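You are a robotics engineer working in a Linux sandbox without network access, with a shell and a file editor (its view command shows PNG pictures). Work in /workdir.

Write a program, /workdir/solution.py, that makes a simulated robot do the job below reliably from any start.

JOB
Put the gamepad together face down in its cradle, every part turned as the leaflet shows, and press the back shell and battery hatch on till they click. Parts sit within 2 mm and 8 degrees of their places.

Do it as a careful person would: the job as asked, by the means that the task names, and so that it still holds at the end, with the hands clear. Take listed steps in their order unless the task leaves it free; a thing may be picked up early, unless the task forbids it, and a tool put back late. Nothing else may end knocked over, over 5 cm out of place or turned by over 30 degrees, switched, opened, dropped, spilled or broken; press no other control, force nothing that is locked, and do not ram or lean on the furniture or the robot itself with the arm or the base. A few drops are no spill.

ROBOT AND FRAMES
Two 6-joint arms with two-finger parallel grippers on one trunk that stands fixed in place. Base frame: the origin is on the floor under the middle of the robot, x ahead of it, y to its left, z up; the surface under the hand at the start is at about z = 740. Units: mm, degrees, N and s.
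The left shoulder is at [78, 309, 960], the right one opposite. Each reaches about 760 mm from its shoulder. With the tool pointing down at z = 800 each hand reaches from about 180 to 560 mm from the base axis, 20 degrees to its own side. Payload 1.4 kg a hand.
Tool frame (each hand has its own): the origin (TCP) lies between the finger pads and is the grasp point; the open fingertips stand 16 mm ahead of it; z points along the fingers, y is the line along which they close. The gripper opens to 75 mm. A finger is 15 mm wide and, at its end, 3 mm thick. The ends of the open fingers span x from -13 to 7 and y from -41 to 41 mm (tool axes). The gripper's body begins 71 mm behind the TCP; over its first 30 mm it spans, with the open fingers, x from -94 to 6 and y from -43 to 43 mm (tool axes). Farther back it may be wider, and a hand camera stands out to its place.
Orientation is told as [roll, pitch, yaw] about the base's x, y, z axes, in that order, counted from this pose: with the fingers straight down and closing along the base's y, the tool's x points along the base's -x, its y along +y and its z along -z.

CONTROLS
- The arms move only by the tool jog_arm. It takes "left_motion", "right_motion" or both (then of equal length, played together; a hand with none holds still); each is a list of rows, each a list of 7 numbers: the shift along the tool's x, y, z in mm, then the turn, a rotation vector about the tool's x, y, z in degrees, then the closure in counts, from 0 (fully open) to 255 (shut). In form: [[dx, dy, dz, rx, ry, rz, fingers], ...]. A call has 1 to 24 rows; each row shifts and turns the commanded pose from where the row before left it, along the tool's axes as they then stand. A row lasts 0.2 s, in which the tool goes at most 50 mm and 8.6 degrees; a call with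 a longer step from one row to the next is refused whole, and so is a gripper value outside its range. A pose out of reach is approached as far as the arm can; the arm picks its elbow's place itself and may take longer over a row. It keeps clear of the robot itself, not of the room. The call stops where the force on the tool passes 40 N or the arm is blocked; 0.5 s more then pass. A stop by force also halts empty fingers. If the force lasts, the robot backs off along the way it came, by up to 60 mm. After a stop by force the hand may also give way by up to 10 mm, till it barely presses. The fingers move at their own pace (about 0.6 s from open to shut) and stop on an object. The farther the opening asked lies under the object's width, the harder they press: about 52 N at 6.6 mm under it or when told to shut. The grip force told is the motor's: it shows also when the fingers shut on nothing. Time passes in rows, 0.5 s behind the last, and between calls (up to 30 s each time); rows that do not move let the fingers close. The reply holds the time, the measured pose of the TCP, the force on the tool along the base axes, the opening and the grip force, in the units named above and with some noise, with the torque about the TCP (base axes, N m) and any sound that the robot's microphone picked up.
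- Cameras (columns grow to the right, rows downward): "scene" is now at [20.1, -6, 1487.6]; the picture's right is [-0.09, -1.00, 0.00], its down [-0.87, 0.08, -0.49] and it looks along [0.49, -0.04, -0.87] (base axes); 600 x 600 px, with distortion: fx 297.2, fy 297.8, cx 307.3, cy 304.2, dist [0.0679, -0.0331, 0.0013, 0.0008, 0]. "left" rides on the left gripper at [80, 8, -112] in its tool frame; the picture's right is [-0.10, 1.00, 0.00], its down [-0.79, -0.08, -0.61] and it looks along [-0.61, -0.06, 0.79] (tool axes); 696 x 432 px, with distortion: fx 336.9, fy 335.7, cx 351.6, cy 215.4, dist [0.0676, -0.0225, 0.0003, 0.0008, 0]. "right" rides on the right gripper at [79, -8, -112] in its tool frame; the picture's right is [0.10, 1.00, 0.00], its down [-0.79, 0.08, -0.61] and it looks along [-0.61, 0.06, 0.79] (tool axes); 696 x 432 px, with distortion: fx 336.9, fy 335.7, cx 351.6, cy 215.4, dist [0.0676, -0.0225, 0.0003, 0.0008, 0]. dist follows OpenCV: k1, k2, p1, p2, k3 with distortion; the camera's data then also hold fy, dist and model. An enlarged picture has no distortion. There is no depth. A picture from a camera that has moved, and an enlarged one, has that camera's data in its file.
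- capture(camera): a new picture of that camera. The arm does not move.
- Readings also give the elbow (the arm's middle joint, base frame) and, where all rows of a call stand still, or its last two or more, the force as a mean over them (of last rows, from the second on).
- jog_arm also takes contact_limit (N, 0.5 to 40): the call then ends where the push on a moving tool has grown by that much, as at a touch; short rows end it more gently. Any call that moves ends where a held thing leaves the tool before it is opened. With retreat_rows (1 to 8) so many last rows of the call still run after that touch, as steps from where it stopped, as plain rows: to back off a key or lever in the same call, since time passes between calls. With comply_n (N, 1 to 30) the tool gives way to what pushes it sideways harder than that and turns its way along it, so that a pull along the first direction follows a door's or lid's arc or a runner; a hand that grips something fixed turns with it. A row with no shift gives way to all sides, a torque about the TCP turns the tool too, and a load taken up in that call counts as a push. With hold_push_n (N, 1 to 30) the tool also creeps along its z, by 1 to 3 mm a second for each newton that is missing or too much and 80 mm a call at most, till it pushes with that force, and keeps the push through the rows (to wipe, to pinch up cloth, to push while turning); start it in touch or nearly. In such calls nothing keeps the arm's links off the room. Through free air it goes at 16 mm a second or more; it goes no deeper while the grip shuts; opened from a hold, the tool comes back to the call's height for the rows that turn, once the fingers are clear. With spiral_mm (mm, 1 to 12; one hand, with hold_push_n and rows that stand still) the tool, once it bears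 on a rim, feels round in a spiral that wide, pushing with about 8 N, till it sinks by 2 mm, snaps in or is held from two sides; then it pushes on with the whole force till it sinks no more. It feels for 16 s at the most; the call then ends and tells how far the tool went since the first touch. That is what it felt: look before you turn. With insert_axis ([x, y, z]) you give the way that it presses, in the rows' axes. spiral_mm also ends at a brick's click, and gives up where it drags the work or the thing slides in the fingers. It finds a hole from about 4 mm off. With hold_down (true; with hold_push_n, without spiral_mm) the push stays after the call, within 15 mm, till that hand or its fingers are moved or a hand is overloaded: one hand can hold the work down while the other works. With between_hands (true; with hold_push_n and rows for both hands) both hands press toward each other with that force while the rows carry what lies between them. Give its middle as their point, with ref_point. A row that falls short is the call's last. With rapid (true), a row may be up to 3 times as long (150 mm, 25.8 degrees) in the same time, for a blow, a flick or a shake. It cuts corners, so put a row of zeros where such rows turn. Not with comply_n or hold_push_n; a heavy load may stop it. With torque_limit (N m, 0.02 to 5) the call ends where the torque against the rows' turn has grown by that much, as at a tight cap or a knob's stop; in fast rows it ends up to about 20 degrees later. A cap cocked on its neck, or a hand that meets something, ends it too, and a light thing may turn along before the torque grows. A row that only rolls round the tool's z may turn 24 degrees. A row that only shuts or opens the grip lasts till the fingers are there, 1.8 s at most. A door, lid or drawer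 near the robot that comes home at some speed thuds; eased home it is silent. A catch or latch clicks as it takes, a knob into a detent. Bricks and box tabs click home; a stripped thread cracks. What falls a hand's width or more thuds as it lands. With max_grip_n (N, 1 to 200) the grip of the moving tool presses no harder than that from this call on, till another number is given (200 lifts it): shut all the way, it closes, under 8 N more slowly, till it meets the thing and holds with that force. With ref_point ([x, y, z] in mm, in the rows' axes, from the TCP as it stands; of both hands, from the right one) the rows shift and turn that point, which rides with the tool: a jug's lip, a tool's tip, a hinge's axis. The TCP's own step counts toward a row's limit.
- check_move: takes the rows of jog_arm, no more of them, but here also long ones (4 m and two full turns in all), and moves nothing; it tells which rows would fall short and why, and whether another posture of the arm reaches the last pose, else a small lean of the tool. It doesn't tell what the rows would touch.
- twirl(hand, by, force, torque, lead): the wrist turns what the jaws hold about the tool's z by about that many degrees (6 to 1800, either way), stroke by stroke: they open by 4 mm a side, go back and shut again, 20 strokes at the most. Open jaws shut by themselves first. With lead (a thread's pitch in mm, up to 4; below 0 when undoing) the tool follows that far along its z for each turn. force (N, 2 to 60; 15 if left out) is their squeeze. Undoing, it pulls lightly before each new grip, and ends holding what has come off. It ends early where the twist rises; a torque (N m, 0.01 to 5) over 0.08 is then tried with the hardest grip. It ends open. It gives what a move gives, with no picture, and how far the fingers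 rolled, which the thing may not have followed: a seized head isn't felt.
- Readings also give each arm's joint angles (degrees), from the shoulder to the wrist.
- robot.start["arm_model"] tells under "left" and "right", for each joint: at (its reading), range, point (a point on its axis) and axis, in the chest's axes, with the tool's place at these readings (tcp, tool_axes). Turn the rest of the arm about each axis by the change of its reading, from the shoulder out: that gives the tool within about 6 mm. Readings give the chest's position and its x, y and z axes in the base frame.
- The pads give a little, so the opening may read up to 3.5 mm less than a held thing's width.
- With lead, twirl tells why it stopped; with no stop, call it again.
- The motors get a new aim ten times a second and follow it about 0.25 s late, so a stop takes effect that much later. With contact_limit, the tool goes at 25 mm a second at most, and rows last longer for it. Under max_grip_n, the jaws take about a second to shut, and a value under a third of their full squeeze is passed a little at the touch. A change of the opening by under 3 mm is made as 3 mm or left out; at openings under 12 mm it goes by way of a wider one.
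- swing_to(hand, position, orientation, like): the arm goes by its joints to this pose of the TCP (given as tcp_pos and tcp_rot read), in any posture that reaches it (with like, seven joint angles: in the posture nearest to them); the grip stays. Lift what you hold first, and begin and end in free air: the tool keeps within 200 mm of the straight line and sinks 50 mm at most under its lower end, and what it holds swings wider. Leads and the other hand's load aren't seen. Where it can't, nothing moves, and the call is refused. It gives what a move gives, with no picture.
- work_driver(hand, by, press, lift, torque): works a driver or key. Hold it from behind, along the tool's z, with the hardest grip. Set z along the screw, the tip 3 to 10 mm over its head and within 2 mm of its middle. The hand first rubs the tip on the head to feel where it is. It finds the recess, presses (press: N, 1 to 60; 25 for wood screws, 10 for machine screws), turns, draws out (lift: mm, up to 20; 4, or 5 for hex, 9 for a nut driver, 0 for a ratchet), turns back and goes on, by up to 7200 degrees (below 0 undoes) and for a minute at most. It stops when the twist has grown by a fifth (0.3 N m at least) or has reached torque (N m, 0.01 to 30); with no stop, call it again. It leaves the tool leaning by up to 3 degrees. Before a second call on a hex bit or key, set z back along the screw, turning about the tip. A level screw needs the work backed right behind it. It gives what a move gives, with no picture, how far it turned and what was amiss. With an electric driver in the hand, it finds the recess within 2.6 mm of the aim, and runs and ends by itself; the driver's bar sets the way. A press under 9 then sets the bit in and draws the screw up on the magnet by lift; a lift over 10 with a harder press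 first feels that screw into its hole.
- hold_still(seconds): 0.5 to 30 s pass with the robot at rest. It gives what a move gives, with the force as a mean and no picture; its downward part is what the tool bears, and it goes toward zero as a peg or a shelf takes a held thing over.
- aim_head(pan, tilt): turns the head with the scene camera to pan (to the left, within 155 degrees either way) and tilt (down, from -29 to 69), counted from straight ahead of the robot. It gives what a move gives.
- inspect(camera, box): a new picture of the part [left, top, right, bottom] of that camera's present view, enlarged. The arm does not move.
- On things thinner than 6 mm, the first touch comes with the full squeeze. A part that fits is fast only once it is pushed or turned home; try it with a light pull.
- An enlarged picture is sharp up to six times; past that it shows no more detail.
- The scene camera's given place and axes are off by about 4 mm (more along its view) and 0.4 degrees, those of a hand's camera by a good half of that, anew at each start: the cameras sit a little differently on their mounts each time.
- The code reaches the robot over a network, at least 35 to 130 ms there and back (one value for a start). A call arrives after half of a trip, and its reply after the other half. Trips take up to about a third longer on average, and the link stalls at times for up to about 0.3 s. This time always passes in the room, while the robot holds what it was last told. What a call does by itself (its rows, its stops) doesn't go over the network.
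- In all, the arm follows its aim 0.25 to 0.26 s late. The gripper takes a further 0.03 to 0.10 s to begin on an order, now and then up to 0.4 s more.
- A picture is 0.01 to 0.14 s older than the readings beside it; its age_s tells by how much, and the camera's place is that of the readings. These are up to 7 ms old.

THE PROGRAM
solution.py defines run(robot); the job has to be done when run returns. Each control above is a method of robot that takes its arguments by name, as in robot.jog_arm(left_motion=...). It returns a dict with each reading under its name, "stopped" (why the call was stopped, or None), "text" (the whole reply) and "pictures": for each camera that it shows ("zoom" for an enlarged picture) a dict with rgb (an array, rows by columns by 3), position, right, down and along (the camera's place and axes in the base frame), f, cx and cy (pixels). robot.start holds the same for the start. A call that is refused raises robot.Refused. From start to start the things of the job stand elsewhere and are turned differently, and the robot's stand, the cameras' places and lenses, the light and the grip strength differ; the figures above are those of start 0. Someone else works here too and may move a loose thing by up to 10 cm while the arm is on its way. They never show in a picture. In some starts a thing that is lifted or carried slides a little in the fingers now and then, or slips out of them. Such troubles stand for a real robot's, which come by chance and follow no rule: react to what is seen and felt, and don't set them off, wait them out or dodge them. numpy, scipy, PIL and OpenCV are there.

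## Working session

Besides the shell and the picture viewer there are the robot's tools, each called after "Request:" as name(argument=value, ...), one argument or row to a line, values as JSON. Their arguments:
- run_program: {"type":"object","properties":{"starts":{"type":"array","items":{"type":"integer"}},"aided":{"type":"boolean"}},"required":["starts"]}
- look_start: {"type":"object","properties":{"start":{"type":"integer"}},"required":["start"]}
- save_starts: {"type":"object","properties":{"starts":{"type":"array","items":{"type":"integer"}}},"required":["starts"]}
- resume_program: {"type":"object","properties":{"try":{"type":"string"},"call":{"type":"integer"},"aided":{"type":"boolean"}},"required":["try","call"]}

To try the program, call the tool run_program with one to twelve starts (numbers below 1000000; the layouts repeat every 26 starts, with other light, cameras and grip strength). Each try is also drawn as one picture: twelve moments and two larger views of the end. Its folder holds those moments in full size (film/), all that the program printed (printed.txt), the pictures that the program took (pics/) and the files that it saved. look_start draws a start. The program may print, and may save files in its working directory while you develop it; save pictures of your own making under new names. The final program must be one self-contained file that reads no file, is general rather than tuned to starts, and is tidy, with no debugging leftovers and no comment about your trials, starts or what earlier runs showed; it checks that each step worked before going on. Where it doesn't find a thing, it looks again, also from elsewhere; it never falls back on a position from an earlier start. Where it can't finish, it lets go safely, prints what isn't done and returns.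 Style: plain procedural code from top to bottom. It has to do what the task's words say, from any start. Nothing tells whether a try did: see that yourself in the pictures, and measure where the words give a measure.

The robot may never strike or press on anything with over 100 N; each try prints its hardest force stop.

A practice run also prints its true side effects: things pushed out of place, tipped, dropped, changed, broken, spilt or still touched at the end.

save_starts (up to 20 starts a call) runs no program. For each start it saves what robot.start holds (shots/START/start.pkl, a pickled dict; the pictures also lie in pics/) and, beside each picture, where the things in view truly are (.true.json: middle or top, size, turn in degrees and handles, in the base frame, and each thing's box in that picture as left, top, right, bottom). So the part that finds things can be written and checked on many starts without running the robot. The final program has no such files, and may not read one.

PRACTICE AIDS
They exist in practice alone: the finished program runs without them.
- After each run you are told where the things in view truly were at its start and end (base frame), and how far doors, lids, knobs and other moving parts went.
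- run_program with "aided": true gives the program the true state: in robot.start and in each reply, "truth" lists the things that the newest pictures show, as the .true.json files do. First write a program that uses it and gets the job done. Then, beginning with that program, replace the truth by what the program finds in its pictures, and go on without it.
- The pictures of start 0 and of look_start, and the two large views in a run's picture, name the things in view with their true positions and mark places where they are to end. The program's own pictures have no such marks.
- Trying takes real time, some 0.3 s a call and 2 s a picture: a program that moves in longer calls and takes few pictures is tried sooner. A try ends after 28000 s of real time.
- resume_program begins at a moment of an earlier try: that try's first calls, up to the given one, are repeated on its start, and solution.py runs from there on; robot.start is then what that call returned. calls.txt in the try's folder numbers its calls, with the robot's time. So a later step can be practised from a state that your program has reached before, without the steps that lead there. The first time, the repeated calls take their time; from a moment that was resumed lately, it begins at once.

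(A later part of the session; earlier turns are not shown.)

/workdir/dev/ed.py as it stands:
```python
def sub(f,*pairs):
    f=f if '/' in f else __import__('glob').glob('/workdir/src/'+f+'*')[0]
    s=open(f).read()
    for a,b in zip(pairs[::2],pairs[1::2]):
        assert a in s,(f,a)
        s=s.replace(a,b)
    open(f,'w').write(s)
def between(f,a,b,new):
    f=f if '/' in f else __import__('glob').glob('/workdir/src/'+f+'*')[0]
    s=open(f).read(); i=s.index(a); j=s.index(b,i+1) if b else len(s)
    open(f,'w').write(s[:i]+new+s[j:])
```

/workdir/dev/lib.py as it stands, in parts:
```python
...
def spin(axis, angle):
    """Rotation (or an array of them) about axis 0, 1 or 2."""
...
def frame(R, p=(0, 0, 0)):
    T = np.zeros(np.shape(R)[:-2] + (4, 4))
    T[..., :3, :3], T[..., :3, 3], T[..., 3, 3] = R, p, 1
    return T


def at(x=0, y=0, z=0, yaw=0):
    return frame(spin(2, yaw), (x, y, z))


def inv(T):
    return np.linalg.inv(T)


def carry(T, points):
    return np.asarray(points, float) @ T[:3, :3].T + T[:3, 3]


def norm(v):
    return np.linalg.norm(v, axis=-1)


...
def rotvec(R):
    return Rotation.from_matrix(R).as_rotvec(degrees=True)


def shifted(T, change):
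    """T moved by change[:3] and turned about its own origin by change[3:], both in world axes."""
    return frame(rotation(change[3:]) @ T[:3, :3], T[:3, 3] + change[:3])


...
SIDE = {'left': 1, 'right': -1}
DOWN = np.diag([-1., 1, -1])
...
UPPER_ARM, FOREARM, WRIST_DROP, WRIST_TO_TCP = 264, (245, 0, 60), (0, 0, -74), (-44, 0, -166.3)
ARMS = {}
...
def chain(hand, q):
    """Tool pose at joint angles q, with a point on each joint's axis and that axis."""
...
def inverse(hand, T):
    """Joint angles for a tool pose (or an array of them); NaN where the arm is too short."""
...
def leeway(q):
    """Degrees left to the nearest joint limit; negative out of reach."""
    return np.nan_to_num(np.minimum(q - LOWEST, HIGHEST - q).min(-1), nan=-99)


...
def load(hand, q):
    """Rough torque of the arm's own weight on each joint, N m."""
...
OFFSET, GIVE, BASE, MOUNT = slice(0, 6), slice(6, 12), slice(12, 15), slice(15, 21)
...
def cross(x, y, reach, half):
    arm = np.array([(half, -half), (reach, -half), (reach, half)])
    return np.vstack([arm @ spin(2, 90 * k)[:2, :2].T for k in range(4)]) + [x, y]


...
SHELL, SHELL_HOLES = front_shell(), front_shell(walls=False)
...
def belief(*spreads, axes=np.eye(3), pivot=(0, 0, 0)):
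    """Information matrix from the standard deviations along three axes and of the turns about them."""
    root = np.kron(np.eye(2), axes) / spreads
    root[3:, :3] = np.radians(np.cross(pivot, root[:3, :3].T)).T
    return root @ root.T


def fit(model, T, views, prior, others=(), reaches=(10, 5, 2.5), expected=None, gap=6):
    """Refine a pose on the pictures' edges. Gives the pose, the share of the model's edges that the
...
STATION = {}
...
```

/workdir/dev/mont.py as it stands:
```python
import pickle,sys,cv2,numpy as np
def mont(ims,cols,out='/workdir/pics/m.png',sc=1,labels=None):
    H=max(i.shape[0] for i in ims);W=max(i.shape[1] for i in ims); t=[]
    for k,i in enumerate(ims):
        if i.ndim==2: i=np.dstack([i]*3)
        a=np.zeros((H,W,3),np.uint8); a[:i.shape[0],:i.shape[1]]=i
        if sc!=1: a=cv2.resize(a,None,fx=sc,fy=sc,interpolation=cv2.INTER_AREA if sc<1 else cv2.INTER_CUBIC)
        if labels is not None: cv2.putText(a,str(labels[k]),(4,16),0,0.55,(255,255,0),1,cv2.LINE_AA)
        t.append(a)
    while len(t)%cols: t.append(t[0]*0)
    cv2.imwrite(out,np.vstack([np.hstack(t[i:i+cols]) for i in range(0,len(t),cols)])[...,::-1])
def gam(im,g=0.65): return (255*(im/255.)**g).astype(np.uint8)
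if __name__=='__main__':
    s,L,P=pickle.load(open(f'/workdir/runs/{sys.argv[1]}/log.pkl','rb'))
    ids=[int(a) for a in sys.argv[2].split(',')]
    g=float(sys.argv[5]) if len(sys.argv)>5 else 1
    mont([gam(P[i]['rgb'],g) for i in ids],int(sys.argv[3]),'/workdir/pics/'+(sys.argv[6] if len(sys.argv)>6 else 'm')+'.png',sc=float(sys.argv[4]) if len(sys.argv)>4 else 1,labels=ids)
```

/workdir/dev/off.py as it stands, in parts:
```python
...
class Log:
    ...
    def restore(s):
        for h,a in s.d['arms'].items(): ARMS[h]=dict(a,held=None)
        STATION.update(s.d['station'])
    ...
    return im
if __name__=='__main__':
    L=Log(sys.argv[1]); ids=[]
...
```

```bash
cd /workdir/dev; cat > cal1.py <<'E'
from off import *
from multiprocessing import Pool
def job(s):
    L=Log(f'026_start{s}'); L.restore(); out={h:[] for h in SIDE}
    for n,words,items in L.notes:
        if words[0] in('wide','calibration'):
            v=L[n]; T=items[0][1]
            T,sup,info=fit(SHELL,T,[v],belief(20,20,20,5,5,5),reaches=(3,2.5))
            out[words[1]].append(dict(q=v['q'],seen=inv(v['pose'])@T,info=info,sup=sup,kind=words[0],R=v['pose'][:3,:3]))
    return s,dict(data=out,arms={h:{k:ARMS[h][k] for k in('mount','usual','spread','correction')} for h in SIDE},cradle=STATION['cradle'])
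if __name__=='__main__':
    pickle.dump(dict(Pool(2).map(job,[0,4,8,10])),open('cal.pkl','wb'))
E
time python3 cal1.py
cat > cal2.py <<'E'
from off import *
D=pickle.load(open('cal.pkl','rb'))
SH={0:(0,0),4:(0,-50),8:(-100,150),10:(50,50)}
def rv(v): return Rotation.from_rotvec(v,degrees=True).as_matrix()
def fk(hand,q,G):
    # q (N,6); G: dict j-> 6-vector error transform before joint j (0..6)
    def E(j):
        g=G[j]; return frame(rv(g[...,3:]),g[...,:3])
    tr=lambda *p: frame(np.eye(3),p)
    T=tr(60,300*SIDE[hand],960)@E(0)@frame(spin(2,q[:,0]))@tr(20,0,0)@E(1)@frame(spin(1,q[:,1]))@tr(0,0,UPPER_ARM)@E(2)@frame(spin(1,q[:,2]-90))@tr(*FOREARM)@E(3)@frame(spin(1,q[:,3]-90))@tr(*WRIST_DROP)@E(4)@frame(spin(0,90-q[:,4]))@E(5)@frame(spin(2,-q[:,5]))@tr(*WRIST_TO_TCP)@frame(DOWN)
    return T
TERMS={}
for j in range(6):
    TERMS[f'off{j+1}']=3; TERMS[f'gain{j+1}']=0.05; TERMS[f'give{j+1}']=0.5
    for k in(1,2): TERMS[f'sin{k}_{j+1}']=1; TERMS[f'cos{k}_{j+1}']=1
    for i,a in enumerate('x y z rx ry rz'.split()): TERMS[f'g{j+1}{a}']=5 if i<3 else 2
for a in 'x y z rx ry rz'.split(): TERMS['m'+a]=0.2 if a[0]=='r' else 0.3
TERMS['flex']=0.2; TERMS['scale']=0.02
class Arm:
    def __init__(s,st,hand,sel=None):
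        s.hand=hand; d=[x for x in D[st]['data'][hand] if x['sup']>0.5]
        if sel: d=sel(d)
        s.q=np.array([x['q'] for x in d]); s.seen=np.array([x['seen'] for x in d]); s.load=np.array([load(hand,q) for q in s.q]); s.kind=np.array([x['kind'] for x in d])
        s.W=np.array([np.linalg.cholesky(inv(inv(x['info'])+inv(belief(0.4,0.4,0.4,0.1,0.1,0.1)))).T for x in d])
        s.A=D[st]['arms'][hand]; s.true=at(473+SH[st][0],-30+SH[st][1],759)
    def tool(s,p):
        g=lambda k:p.get(k,0); q=s.q.copy(); N=len(q)
        for j in range(6):
            a=np.radians(s.q[:,j]); q[:,j]+=g(f'off{j+1}')+g(f'gain{j+1}')*(s.q[:,j]-(0,0,90,45,90,0)[j])+g(f'give{j+1}')*s.load[:,j]+sum(g(f'sin{k}_{j+1}')*np.sin(k*a)+g(f'cos{k}_{j+1}')*(np.cos(k*a)-1) for k in(1,2))
        G=[np.tile([float(g(f'g{j+1}{a}')) for a in 'x y z rx ry rz'.split()],(N,1)) for j in range(6)]
        return fk(s.hand,q,G)
    def err(s,p):
        g=lambda k:p.get(k,0)
        cam=shifted(s.A['mount'],s.A['usual'][MOUNT]+[g('m'+a) for a in 'x y z rx ry rz'.split()])
        seen=s.seen.copy(); seen[:,:3,3]*=1+g('scale')
        T=s.tool(p)@cam@seen
        return np.c_[T[:,:3,3]-s.true[:3,3],rotvec(T[:,:3,:3])]
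    def res(s,p): return np.einsum('nij,nj->ni',s.W,s.err(p))
    def solve(s,names,p0={}):
        sd=np.array([TERMS[n] for n in names])
        r=least_squares(lambda x:np.r_[s.res(dict(zip(names,x))).ravel(),x/sd],[p0.get(n,0) for n in names],x_scale=sd,loss='soft_l1',f_scale=2)
        return dict(zip(names,r.x)),r.cost
    def gains(s,names,p):
        allr=list(TERMS); r0=s.res(p).ravel(); w=1/np.sqrt(np.sqrt(1+(r0/2)**2))
        J=np.array([(s.res({**p,n:p.get(n,0)+TERMS[n]*1e-3}).ravel()-r0)*1e3*w for n in allr]).T; x0=np.array([p.get(n,0)/TERMS[n] for n in allr])
        def cost(ns):
            k=[allr.index(n) for n in ns]; A=np.vstack([J[:,k],np.eye(len(k))]); b=np.r_[r0*w,x0[k]]
            return 0.5*((b-A@np.linalg.lstsq(A,b,rcond=None)[0])**2).sum()
        c=cost(names); return {n:c-cost(names+[n]) for n in allr if n not in names}
if __name__=='__main__':
    arms=[Arm(s,h) for s in D for h in SIDE]
    names=[f'off{j+1}' for j in range(6)]+['m'+a for a in 'x y z rx ry rz'.split()]
    P=[{}]*8
    for it in range(14):
        R=[a.solve(names,p) for a,p in zip(arms,P)]; P=[r[0] for r in R]
        print(names[-1],np.array([p[names[-1]] for p in P]),'cost',np.array([r[1] for r in R]).round())
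        G=[a.gains(names,p) for a,p in zip(arms,P)]; tot={n:sum(g[n] for g in G) for n in G[0]}
        best=sorted(tot,key=lambda n:-tot[n])[:6]; print('    ',[(n,round(tot[n])) for n in best]); names=names+[best[0]]
    for n in names[:-1]: print(n,np.array([p[n] for p in P]))
    for a,p in zip(arms,P): print(a.err(p).std(0))
E
time python3 cal2.py
```

```text
mrz [-0.2  -0.13  0.54 -0.22  0.03 -0.6  -0.17 -0.26] cost [1661. 1429. 1129. 1518. 1007. 2030.  444.  559.]
     [('g1x', 3143), ('g2x', 1437), ('g1ry', 1180), ('give2', 1128), ('gain2', 1092), ('sin1_2', 1080)]
g1x [ 11.13   7.28  -9.34  -9.38   6.77 -17.41   0.18   2.16] cost [ 888. 1090.  550.  763.  629.  505.  444.  515.]
     [('g1ry', 1400), ('g1rx', 833), ('g6y', 365), ('g1y', 355), ('give4', 336), ('g5z', 247)]
g1ry [-1.27 -1.52 -0.84 -0.9  -0.76 -0.79 -0.69 -0.88] cost [458. 635. 356. 582. 489. 291. 316. 324.]
     [('g1y', 505), ('give4', 359), ('g1rx', 305), ('give3', 272), ('sin2_5', 234), ('cos1_5', 216)]
g1y [-2.59 -5.25  2.82  5.41 -2.42  0.46  1.06 -2.21] cost [400. 423. 293. 366. 434. 288. 307. 288.]
     [('give4', 399), ('give3', 300), ('g1rx', 272), ('sin2_5', 228), ('cos1_5', 210), ('gain5', 203)]
give4 [0.45 0.47 0.31 0.35 0.59 0.27 0.29 0.32] cost [336. 341. 268. 317. 276. 256. 272. 246.]
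     [('sin2_5', 488), ('cos1_5', 466), ('gain5', 456), ('give5', 439), ('g1rx', 236), ('sin1_4', 170)]
sin2_5 [0.32 0.37 0.31 0.3  0.31 0.15 0.31 0.17] cost [233. 228. 174. 244. 219. 236. 191. 207.]
     [('gain3', 235), ('cos1_3', 226), ('give2', 176), ('sin2_3', 170), ('sin1_2', 147), ('scale', 147)]
gain3 [-0. -0. -0. -0. -0. -0. -0. -0.] cost [197. 202. 149. 189. 183. 196. 159. 182.]
     [('g2z', 48), ('g1z', 48), ('g1rx', 47), ('give2', 39), ('sin1_4', 39), ('gain4', 38)]
g2z [-2.79 -1.24 -0.96  0.18 -1.79  2.26  0.13  0.09] cost [175. 198. 147. 189. 171. 183. 159. 182.]
     [('g1rx', 47), ('give2', 32), ('sin1_2', 27), ('sin2_2', 24), ('gain2', 21), ('g2rx', 21)]
g1rx [-0.11 -0.28  0.27 -0.15 -0.12  0.02  0.13  0.12] cost [172. 179. 134. 182. 166. 183. 155. 179.]
     [('give2', 40), ('sin1_2', 33), ('gain2', 27), ('sin2_2', 27), ('gain1', 20), ('sin1_1', 20)]
give2 [-0.01  0.02  0.03  0.03  0.01  0.02  0.03  0.03] cost [171. 176. 124. 174. 164. 179. 144. 169.]
     [('sin2_3', 17), ('cos1_3', 16), ('sin2_4', 15), ('scale', 15), ('sin1_4', 15), ('g4rz', 11)]
sin2_3 [-0.21  0.   -0.04 -0.05 -0.1  -0.05 -0.    0.04] cost [158. 176. 124. 174. 160. 178. 144. 169.]
     [('scale', 16), ('sin2_4', 11), ('g4rz', 11), ('sin1_4', 10), ('gain2', 10), ('gain1', 10)]
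scale [ 0.  0.  0.  0.  0.  0. -0. -0.] cost [153. 176. 123. 174. 159. 175. 143. 169.]
     [('sin1_4', 24), ('cos2_4', 17), ('gain4', 16), ('sin2_4', 12), ('sin1_6', 11), ('gain2', 11)]
sin1_4 [0.38 0.22 0.3  0.16 0.5  0.1  0.26 0.12] cost [146. 174. 119. 172. 152. 175. 140. 168.]
     [('g2x', 12), ('sin1_6', 12), ('gain6', 11), ('cos2_2', 10), ('g4rz', 10), ('g6ry', 9)]
g2x [2.09 1.27 0.68 1.24 1.38 0.29 1.32 1.05] cost [143. 172. 119. 171. 150. 174. 138. 167.]
     [('sin1_6', 12), ('gain6', 11), ('g4rz', 10), ('give3', 10), ('g2rx', 10), ('g6ry', 9)]
off1 [ 0.01 -0.45  0.72  0.21 -0.49  0.02  0.58  0.64]
off2 [ 0.82  0.66  0.2  -0.06  0.32  0.22  0.01  0.29]
off3 [-0.    0.51 -0.56  0.23  0.01 -0.17  0.13  0.17]
off4 [ 1.78  1.21 -1.35 -3.2   0.38 -4.   -0.41  0.32]
off5 [-0.37 -2.84  2.23  0.96 -1.68 -0.26  1.94  1.64]
off6 [ 3.13 -1.79 -0.67 -5.09  1.21 -2.83  1.24  3.45]
mx [ 0.09 -0.71 -0.52 -0.12 -0.57 -1.03 -0.21  0.02]
my [ 0.25  0.22 -0.29 -0.38  0.08 -0.28  0.23  0.32]
mz [-0.05 -0.09 -0.36  0.05 -0.   -0.16 -0.37  0.12]
mrx [-0.01  0.05 -0.13 -0.05  0.24  0.1   0.08  0.02]
mry [-0.1  -0.1  -0.1  -0.22 -0.2  -0.03 -0.05 -0.26]
mrz [-0.23 -0.21  0.26  0.46 -0.1   0.33 -0.24 -0.35]
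g1x [  6.95   6.86  -8.37 -12.24   2.97 -17.55  -0.64   1.89]
g1ry [-1.5  -1.6  -0.83 -1.   -1.14 -0.69 -0.79 -1.08]
g1y [-0.74 -5.56  3.43  4.95 -1.08  0.02  1.58 -2.76]
give4 [0.76 0.65 0.59 0.68 0.92 0.5  0.65 0.53]
sin2_5 [0.3  0.24 0.24 0.27 0.26 0.23 0.29 0.24]
gain3 [ 0.    0.    0.    0.    0.01 -0.    0.    0.  ]
g2z [-0.81 -0.4  -0.81  0.43 -0.33  2.15 -0.08 -0.85]
g1rx [-0.08 -0.31  0.32 -0.16 -0.1  -0.05  0.15  0.1 ]
give2 [0.05 0.05 0.06 0.06 0.06 0.04 0.06 0.05]
sin2_3 [-0.19  0.   -0.03 -0.05  0.01 -0.04 -0.01  0.02]
scale [0.01 0.   0.   0.   0.01 0.   0.   0.  ]
sin1_4 [0.51 0.32 0.33 0.27 0.71 0.12 0.33 0.18]
g2x [2.09 1.27 0.68 1.24 1.38 0.29 1.32 1.05]
[0.46 0.44 0.64 0.08 0.09 0.06]
[0.53 0.49 0.59 0.17 0.18 0.06]
[0.46 0.36 0.47 0.08 0.1  0.06]
[0.5  0.59 0.46 0.14 0.16 0.08]
[0.54 0.52 0.42 0.1  0.14 0.11]
[0.55 0.62 0.38 0.09 0.11 0.09]
[0.42 0.43 0.6  0.09 0.13 0.06]
[0.45 0.65 0.55 0.07 0.17 0.07]
real	0m17.024s
user	0m26.879s
sys	0m5.193s

real	0m13.617s
user	0m13.566s
sys	0m0.048s
```

```bash
cd /workdir/dev; cat > cal3.py <<'E'
from cal2 import *
arms=[Arm(s,h) for s in D for h in SIDE]
def regs(hand,q):
    # gravity torque regressors per joint: link frames' axes
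    T,pts,axes=chain(hand,q); base=spin(2,q[0])
    Rs={1:base@spin(1,q[1]),2:base@spin(1,q[1]+q[2]-90),3:base@spin(1,q[1]+q[2]+q[3]-180)}
    Rs[4]=Rs[3]@spin(0,90-q[4]); Rs[5]=Rs[4]@spin(2,-q[5])
    out={}
    for j in range(1,6):
        for k in range(j,6):
            for a in range(3):
                if (k<4 and a==1) or (k==4 and a!=2) or (k==5 and a==2): continue
                out[j,k,a]=axes[j]@np.cross(Rs[k][:,a],[0,0,-1])
    return out
for a in arms:
    r=[regs(a.hand,q) for q in a.q]; a.keys=[k for k in r[0]]; a.reg=np.array([[x[k] for k in a.keys] for x in r]); a.q0=a.q.copy()
keys=arms[0].keys; JJ=np.eye(6)[[k[0] for k in keys]]
own=[f'off{j+1}' for j in range(6)]+['g1x','g1y','g1z','g1rx','g1ry']+['m'+a for a in 'x y z rx ry rz'.split()]
TERMS.update(g1x=15,g1y=15)
def unpack(x): return x[:len(keys)],x[len(keys):].reshape(8,-1)
sd=np.array([TERMS[n] for n in own]+[0.2])
def res(x):
    g,P=unpack(x); out=[g/2]
    for a,p in zip(arms,P):
        a.q=a.q0+(1+p[-1])*(a.reg*g)@JJ
        out+=[a.res(dict(zip(own,p))).ravel(),p/sd]
    return np.concatenate(out)
r=least_squares(res,np.zeros(len(keys)+8*len(sd)),loss='soft_l1',f_scale=2,max_nfev=15)
g,P=unpack(r.x); C=np.sqrt(np.diag(inv(r.jac.T@r.jac))); print('cost',r.cost)
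for k,v,c in zip(keys,g,C): print('joint',k[0]+1,'link',k[1]+1,'xyz'[k[2]],round(v,2),'+-',round(c,2))
for n,p in zip(own+['scale'],P.T): print(n,p)
res(r.x)
for a,p in zip(arms,P): print(a.err(dict(zip(own,p))).std(0))
G=[a.gains(own,dict(zip(own,p))) for a,p in zip(arms,P)]; tot={n:sum(x[n] for x in G) for n in G[0]}
print([(n,round(tot[n])) for n in sorted(tot,key=lambda n:-tot[n])[:10]])
E
time python3 cal3.py
```

```text
cost 2247.9199712372047
joint 2 link 2 x -0.13 +- 0.04
joint 2 link 2 z 0.41 +- 0.05
joint 2 link 3 x 0.3 +- 0.2
joint 2 link 3 z 0.35 +- 0.09
joint 2 link 4 x -0.13 +- 0.23
joint 2 link 4 z 0.04 +- 0.37
joint 2 link 5 z -0.28 +- 0.4
joint 2 link 6 x 0.05 +- 0.02
joint 2 link 6 y -0.09 +- 0.02
joint 3 link 3 x -0.23 +- 0.16
joint 3 link 3 z -0.51 +- 0.11
joint 3 link 4 x 1.05 +- 0.35
joint 3 link 4 z -0.15 +- 0.56
joint 3 link 5 z 0.07 +- 0.6
joint 3 link 6 x -0.04 +- 0.04
joint 3 link 6 y 0.13 +- 0.03
joint 4 link 4 x -0.53 +- 0.31
joint 4 link 4 z -0.58 +- 0.5
joint 4 link 5 z -0.02 +- 0.54
joint 4 link 6 x -0.02 +- 0.04
joint 4 link 6 y -0.01 +- 0.03
joint 5 link 5 z -0.41 +- 0.04
joint 5 link 6 x -0.04 +- 0.03
joint 5 link 6 y 0.1 +- 0.03
joint 6 link 6 x -0.07 +- 0.02
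joint 6 link 6 y -0.01 +- 0.02
off1 [ 0.15 -0.8   0.62  0.68 -0.47  0.72  0.62  0.5 ]
off2 [ 1.08  0.79 -0.41 -0.63  0.33 -1.35 -0.02  0.28]
off3 [-0.09  0.36 -0.18  0.19 -0.11  0.45  0.04  0.09]
off4 [ 2.22  1.6  -1.02 -2.63  1.24 -3.59 -0.02  0.52]
off5 [-0.44 -2.85  2.22  0.92 -1.69 -0.29  1.93  1.63]
off6 [ 3.02 -1.97 -0.67 -4.03  1.25 -1.62  1.26  3.05]
g1x [ 7.73  6.35 -4.6  -6.85  4.72 -8.49  1.16  2.42]
g1y [-3.21 -2.02  1.58  2.75 -2.39 -0.51  0.07 -0.66]
g1z [-0.84 -0.36 -0.49  0.07 -1.13  0.22 -0.07 -0.14]
g1rx [ 0.04 -0.44  0.47 -0.2  -0.11 -0.1   0.27 -0.04]
g1ry [-1.33 -1.48 -0.61 -0.85 -1.16 -0.57 -0.56 -0.9 ]
mx [-1.24 -1.42 -0.37 -0.33 -1.36 -1.09 -0.36 -0.03]
my [ 0.75 -0.13 -0.32 -0.91  0.32 -0.14  0.45  0.88]
mz [-0.26 -0.49 -0.83 -0.59 -0.14 -0.2  -1.33 -0.62]
mrx [-0.   -0.02 -0.2  -0.07  0.17  0.11  0.05 -0.04]
mry [-0.07 -0.11 -0.15 -0.21 -0.18  0.01 -0.06 -0.28]
mrz [-0.01 -0.29  0.2  -0.25 -0.13 -0.31 -0.24 -0.05]
scale [-0.47 -0.35  0.02  0.33  0.15  0.43 -0.21 -0.33]
[0.81 0.76 0.94 0.13 0.12 0.07]
[0.81 0.63 0.7  0.21 0.21 0.08]
[0.49 0.45 0.54 0.13 0.11 0.07]
[0.65 0.78 0.6  0.2  0.21 0.1 ]
[0.67 0.56 0.56 0.11 0.18 0.1 ]
[1.03 1.24 0.75 0.23 0.18 0.1 ]
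[0.43 0.45 0.63 0.09 0.14 0.07]
[0.53 0.67 0.59 0.08 0.18 0.08]
[('give2', 61), ('gain2', 58), ('give4', 56), ('sin1_2', 54), ('cos2_2', 53), ('cos1_2', 48), ('g6z', 46), ('g5z', 44), ('give3', 43), ('cos1_4', 35)]
real	0m22.268s
user	0m22.037s
sys	0m0.220s
```

```bash
cd /workdir/dev; python3 - <<'E'
from ed import *
sub('./cal3.py',"r=least_squares(res,np.zeros(len(keys)+8*len(sd)),loss='soft_l1',f_scale=2,max_nfev=15)","r=least_squares(res,np.zeros(len(keys)+8*len(sd)),method='lm',x_scale='jac');r=least_squares(res,r.x,loss='soft_l1',f_scale=2,max_nfev=30,x_scale='jac')")
E
time python3 cal3.py
```

```text
cost 1223.9792273234789
joint 2 link 2 x 0.11 +- 0.04
joint 2 link 2 z 0.32 +- 0.03
joint 2 link 3 x 0.36 +- 0.18
joint 2 link 3 z 0.07 +- 0.08
joint 2 link 4 x 0.2 +- 0.22
joint 2 link 4 z 0.48 +- 0.33
joint 2 link 5 z -0.6 +- 0.36
joint 2 link 6 x 0.02 +- 0.02
joint 2 link 6 y -0.03 +- 0.01
joint 3 link 3 x -0.09 +- 0.14
joint 3 link 3 z -0.09 +- 0.09
joint 3 link 4 x -0.52 +- 0.33
joint 3 link 4 z -0.5 +- 0.52
joint 3 link 5 z 0.45 +- 0.56
joint 3 link 6 x 0.0 +- 0.04
joint 3 link 6 y 0.04 +- 0.02
joint 4 link 4 x 1.62 +- 0.31
joint 4 link 4 z -0.96 +- 0.46
joint 4 link 5 z 0.03 +- 0.5
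joint 4 link 6 x -0.09 +- 0.04
joint 4 link 6 y -0.01 +- 0.03
joint 5 link 5 z -0.51 +- 0.04
joint 5 link 6 x -0.08 +- 0.02
joint 5 link 6 y 0.03 +- 0.02
joint 6 link 6 x -0.05 +- 0.02
joint 6 link 6 y -0.02 +- 0.02
off1 [ 0.01 -0.45  0.73  0.2  -0.48  0.01  0.59  0.64]
off2 [ 0.25  0.38  0.09 -0.13 -0.13  0.07 -0.11  0.14]
off3 [0.8  1.19 0.15 0.74 0.96 0.31 0.72 0.73]
off4 [ 0.52 -0.08 -2.72 -4.6  -0.84 -5.26 -1.84 -1.11]
off5 [-0.4  -2.83  2.2   0.95 -1.68 -0.25  1.93  1.62]
off6 [ 3.11 -1.76 -0.65 -5.07  1.21 -2.82  1.27  3.44]
g1x [  9.98   8.49  -7.48 -11.49   4.77 -17.51   0.47   2.73]
g1y [-3.14 -4.53  2.37  5.46 -2.2   0.56  0.74 -2.17]
g1z [-3.53 -1.43 -1.17  0.28 -2.23  1.82 -0.16 -0.6 ]
g1rx [-0.11 -0.26  0.22 -0.14 -0.16  0.04  0.15  0.12]
g1ry [-1.51 -1.65 -0.91 -1.06 -1.23 -0.75 -0.77 -1.12]
mx [-0.66 -1.18 -0.85 -0.44 -1.43 -1.39 -0.4  -0.1 ]
my [ 0.2   0.25 -0.3  -0.34  0.07 -0.26  0.22  0.33]
mz [-0.25 -0.1  -0.31  0.27  0.12  0.04 -0.52  0.03]
mrx [-0.01  0.05 -0.15 -0.07  0.21  0.09  0.07  0.01]
mry [-0.05 -0.06 -0.04 -0.16 -0.11  0.02 -0.   -0.22]
mrz [-0.22 -0.24  0.26  0.43 -0.1   0.31 -0.26 -0.34]
scale [ 0.11 -0.03 -0.04  0.    0.16 -0.15  0.02 -0.07]
[0.52 0.48 0.64 0.08 0.09 0.06]
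[0.51 0.49 0.58 0.16 0.19 0.06]
[0.41 0.39 0.47 0.09 0.08 0.06]
[0.5  0.61 0.45 0.14 0.15 0.08]
[0.53 0.51 0.41 0.1  0.16 0.1 ]
[0.61 0.63 0.37 0.09 0.11 0.09]
[0.4  0.43 0.57 0.08 0.13 0.06]
[0.42 0.64 0.55 0.07 0.16 0.07]
[('scale', 25), ('sin1_3', 16), ('cos2_3', 15), ('g3z', 14), ('sin1_1', 11), ('gain1', 11), ('g2rx', 10), ('sin2_2', 10), ('cos2_1', 10), ('g6y', 10)]
real	0m15.831s
user	0m15.699s
sys	0m0.124s
```

```bash
cd /workdir/dev; cat > cal4.py <<'E'
from cal2 import *
arms=[Arm(s,h) for s in D for h in SIDE]
def model(a,c,q=None,ld=None):
    q=a.q if q is None else q; ld=a.load if ld is None else ld
    T=fk(a.hand,q+c[0:6]+c[6:12]*ld,np.zeros((6,6)))
    piv=at(60,300*SIDE[a.hand],960)
    return piv@frame(rv(np.r_[c[15:17],0]),c[12:15])@inv(piv)@T@frame(rv(np.r_[c[20:22],0]),c[17:20])
def err(a,c):
    cam=shifted(a.A['mount'],a.A['usual'][MOUNT]); T=model(a,c)@cam@a.seen
    return np.c_[T[:,:3,3]-a.true[:3,3],rotvec(T[:,:3,:3])]
def solve(a,mu,sd,k=slice(None)):
    r=least_squares(lambda c:np.r_[np.einsum('nij,nj->ni',a.W,err(a,c))[k].ravel(),(c-mu)/sd],mu,x_scale=sd,loss='soft_l1',f_scale=2)
    return r.x,r.cost,inv(r.jac.T@r.jac)
NAMES='o1 o2 o3 o4 o5 o6 g1 g2 g3 g4 g5 g6 bx by bz brx bry tx ty tz trx try'.split()
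if __name__=='__main__':
    mu=np.zeros(22); sd=np.r_[np.full(6,3.),0.001,.1,.2,1,1,1,15,15,3,1,2,1.5,1.5,1.5,.3,.3]
    for it in range(3):
        R=[solve(a,mu,sd) for a in arms]; C=np.array([r[0] for r in R]); print('cost',sum(r[1] for r in R))
        if it in(0,2):
            for n,c,e in zip(NAMES,C.T,np.sqrt(np.diag(R[0][2]))): print(n,c.round(3),'mean %.3f sd %.3f err %.3f'%(c.mean(),c.std(),e))
        mu[6:12]=C.mean(0)[6:12]; mu[17:]=C.mean(0)[17:]; sd[7:12]=np.array([.01,.02,.1,.1,.1]); sd[17:]=.5,.5,.5,.2,.2
    pickle.dump(C,open('calC.pkl','wb'))
E
time python3 cal4.py
```

```text
cost 1313.46476028588
o1 [-0.01 -0.44  0.73  0.21 -0.49  0.02  0.59  0.63] mean 0.155 sd 0.441 err 0.028
o2 [ 0.97  0.7   0.25 -0.01  0.3   0.07  0.16  0.48] mean 0.366 sd 0.313 err 0.140
o3 [-0.63  0.25 -0.5  -0.11 -0.16 -0.25 -0.16 -0.32] mean -0.235 sd 0.248 err 0.147
o4 [ 2.32  1.55 -1.02 -2.92  1.05 -3.79 -0.09  0.49] mean -0.301 sd 2.010 err 0.069
o5 [-0.38 -2.84  2.24  0.96 -1.69 -0.26  1.94  1.64] mean 0.200 sd 1.703 err 0.022
o6 [ 2.87 -1.99 -0.4  -4.63  1.11 -2.5   1.01  3.09] mean -0.181 sd 2.542 err 0.026
g1 [ 0.  0. -0. -0.  0.  0.  0.  0.] mean 0.000 sd 0.000 err 0.001
g2 [0.03 0.04 0.04 0.05 0.04 0.04 0.04 0.03] mean 0.039 sd 0.006 err 0.005
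g3 [0.12 0.06 0.01 0.06 0.07 0.02 0.05 0.08] mean 0.060 sd 0.034 err 0.026
g4 [0.45 0.44 0.42 0.49 0.62 0.42 0.4  0.38] mean 0.453 sd 0.073 err 0.047
g5 [1.13 0.84 0.85 1.03 0.97 0.82 0.95 0.94] mean 0.940 sd 0.098 err 0.116
g6 [0.4  0.88 1.66 0.51 0.98 0.72 0.34 0.55] mean 0.754 sd 0.403 err 0.868
bx [  9.64   8.56  -7.05 -10.88   4.7  -16.97   0.8    2.75] mean -1.056 sd 8.971 err 0.303
by [-2.73 -4.57  2.24  5.69 -2.13  0.9   0.62 -2.08] mean -0.258 sd 3.066 err 0.260
bz [-3.38 -2.19 -2.58 -0.64 -2.76  0.5  -1.43 -1.27] mean -1.718 sd 1.181 err 0.543
brx [-0.08 -0.32  0.33 -0.18 -0.1  -0.04  0.18  0.1 ] mean -0.015 sd 0.194 err 0.048
bry [-1.51 -1.6  -0.84 -0.97 -1.13 -0.71 -0.72 -1.07] mean -1.069 sd 0.316 err 0.056
tx [-1.02 -1.51 -1.11 -1.04 -1.95 -1.61 -0.67 -0.63] mean -1.194 sd 0.432 err 0.101
ty [ 0.65  0.63 -0.66 -1.25 -0.23 -1.17  0.61  1.04] mean -0.048 sd 0.843 err 0.096
tz [-0.31 -0.45 -0.86 -0.32 -0.3  -0.21 -1.07 -0.36] mean -0.486 sd 0.287 err 0.317
trx [-0.01  0.07 -0.14 -0.06  0.24  0.1   0.09  0.03] mean 0.038 sd 0.106 err 0.019
try [-0.08 -0.08 -0.08 -0.2  -0.17  0.   -0.03 -0.25] mean -0.110 sd 0.083 err 0.022
cost 1324.2982675592739
cost 1324.2519684379447
o1 [-0.01 -0.44  0.72  0.21 -0.49  0.02  0.58  0.63] mean 0.155 sd 0.441 err 0.028
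o2 [0.87 0.7  0.31 0.   0.29 0.13 0.18 0.46] mean 0.370 sd 0.276 err 0.126
o3 [-0.43  0.25 -0.6  -0.11 -0.14 -0.36 -0.18 -0.24] mean -0.227 sd 0.236 err 0.117
o4 [ 2.36  1.55 -1.06 -2.92  1.06 -3.81 -0.1   0.5 ] mean -0.302 sd 2.023 err 0.067
o5 [-0.38 -2.84  2.23  0.96 -1.69 -0.26  1.94  1.64] mean 0.200 sd 1.702 err 0.022
o6 [ 2.87 -1.99 -0.4  -4.63  1.11 -2.5   1.01  3.09] mean -0.181 sd 2.541 err 0.026
g1 [0. 0. 0. 0. 0. 0. 0. 0.] mean 0.000 sd 0.000 err 0.001
g2 [0.03 0.04 0.04 0.05 0.04 0.04 0.04 0.04] mean 0.038 sd 0.004 err 0.004
g3 [0.09 0.06 0.03 0.06 0.07 0.04 0.06 0.07] mean 0.058 sd 0.016 err 0.018
g4 [0.46 0.45 0.43 0.48 0.61 0.41 0.41 0.4 ] mean 0.456 sd 0.064 err 0.038
g5 [1.02 0.9  0.93 0.97 0.94 0.9  0.97 0.94] mean 0.946 sd 0.039 err 0.077
g6 [0.76 0.77 0.78 0.77 0.77 0.77 0.76 0.77] mean 0.768 sd 0.004 err 0.100
bx [  9.81   8.57  -7.17 -10.89   4.74 -17.     0.73   2.77] mean -1.057 sd 9.017 err 0.280
by [-2.83 -4.55  2.34  5.66 -2.15  0.84  0.68 -2.04] mean -0.257 sd 3.077 err 0.247
bz [-3.83 -2.14 -2.26 -0.7  -2.9   0.69 -1.26 -1.41] mean -1.726 sd 1.298 err 0.485
brx [-0.05 -0.31  0.3  -0.19 -0.1  -0.01  0.18  0.1 ] mean -0.010 sd 0.186 err 0.043
bry [-1.48 -1.61 -0.86 -0.96 -1.13 -0.73 -0.72 -1.08] mean -1.071 sd 0.309 err 0.051
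tx [-1.03 -1.5  -1.13 -1.05 -1.94 -1.59 -0.69 -0.65] mean -1.198 sd 0.419 err 0.099
ty [ 0.64  0.62 -0.64 -1.23 -0.23 -1.16  0.59  1.02] mean -0.050 sd 0.828 err 0.095
tz [-0.55 -0.38 -0.64 -0.42 -0.42 -0.14 -0.94 -0.39] mean -0.486 sd 0.220 err 0.236
trx [-0.01  0.07 -0.14 -0.05  0.23  0.1   0.08  0.02] mean 0.038 sd 0.105 err 0.019
try [-0.08 -0.08 -0.08 -0.2  -0.17  0.   -0.03 -0.25] mean -0.110 sd 0.082 err 0.022
real	0m4.486s
user	0m4.414s
sys	0m0.060s
```

```bash
cd /workdir/dev; cat > cal5.py <<'E'
from cal4 import *
C=pickle.load(open('calC.pkl','rb'))
mu=np.r_[np.zeros(6),0,.038,.058,.455,.95,.77,0,0,-1.7,0,-1.07,-1.2,0,-.5,0,-.1]; sd=np.r_[.7,.6,.5,2.5,2.5,2.5,.001,.006,.02,.07,.08,.1,10,5,1.5,.25,.35,.5,.9,.4,.15,.15]
rng=np.random.default_rng(0)
def work(a):
    out=[]
    while len(out)<300:
        p=carry(a.true,[rng.uniform(-150,230),rng.uniform(-330,320),15]); T=tool(p,rng.uniform(-120,120),rng.uniform(-10,35)); q=inverse(a.hand,T)
        if leeway(q)>4 and SIDE[a.hand]*p[1]>-120: out.append(q)
    q=np.array(out); return q,np.array([load(a.hand,x) for x in q])
for a,c in zip(arms,C):
    q,ld=work(a); ref=model(a,c,q,ld); line=''
    for k in (a.kind=='calibration', np.r_[np.nonzero(a.kind=='calibration')[0],np.nonzero(a.kind=='wide')[0][::9]]):
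        x,cost,cov=solve(a,mu,sd,k); T=model(a,x,q,ld); e=T[:,:3,3]-ref[:,:3,3]; r=norm(rotvec(T[:,:3,:3]@ref[:,:3,:3].transpose(0,2,1)))
        line+=f' rms {np.sqrt((e**2).mean(0))} max {abs(e).max(0)} rot {r.max():.2f} |'
    print(a.hand,line)
E
time python3 cal5.py
```

```text
left  rms [0.51 0.51 0.26] max [0.92 1.15 0.8 ] rot 0.34 | rms [0.37 0.61 0.36] max [0.83 1.24 0.83] rot 0.25 |
right  rms [0.48 0.55 0.18] max [0.95 1.11 0.46] rot 0.37 | rms [0.25 0.56 0.14] max [0.55 0.98 0.34] rot 0.33 |
left  rms [0.5  0.28 0.52] max [1.01 0.67 1.3 ] rot 0.12 | rms [0.21 0.11 0.27] max [0.42 0.3  0.55] rot 0.08 |
right  rms [0.4  0.24 0.22] max [0.94 0.59 0.57] rot 0.11 | rms [0.47 0.27 0.5 ] max [1.04 0.67 1.06] rot 0.21 |
left  rms [0.36 0.37 0.38] max [0.94 1.04 0.88] rot 0.28 | rms [0.4  0.29 0.36] max [1.1  0.91 0.85] rot 0.18 |
right  rms [0.31 0.57 0.18] max [0.79 1.34 0.49] rot 0.14 | rms [0.33 0.19 0.21] max [0.79 0.46 0.51] rot 0.10 |
left  rms [0.24 0.37 0.33] max [0.56 0.87 0.85] rot 0.18 | rms [0.1  0.06 0.05] max [0.21 0.17 0.14] rot 0.10 |
right  rms [0.65 0.58 0.19] max [1.52 1.62 0.6 ] rot 0.39 | rms [0.13 0.11 0.11] max [0.31 0.32 0.24] rot 0.12 |
real	0m4.341s
user	0m4.270s
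sys	0m0.064s
```

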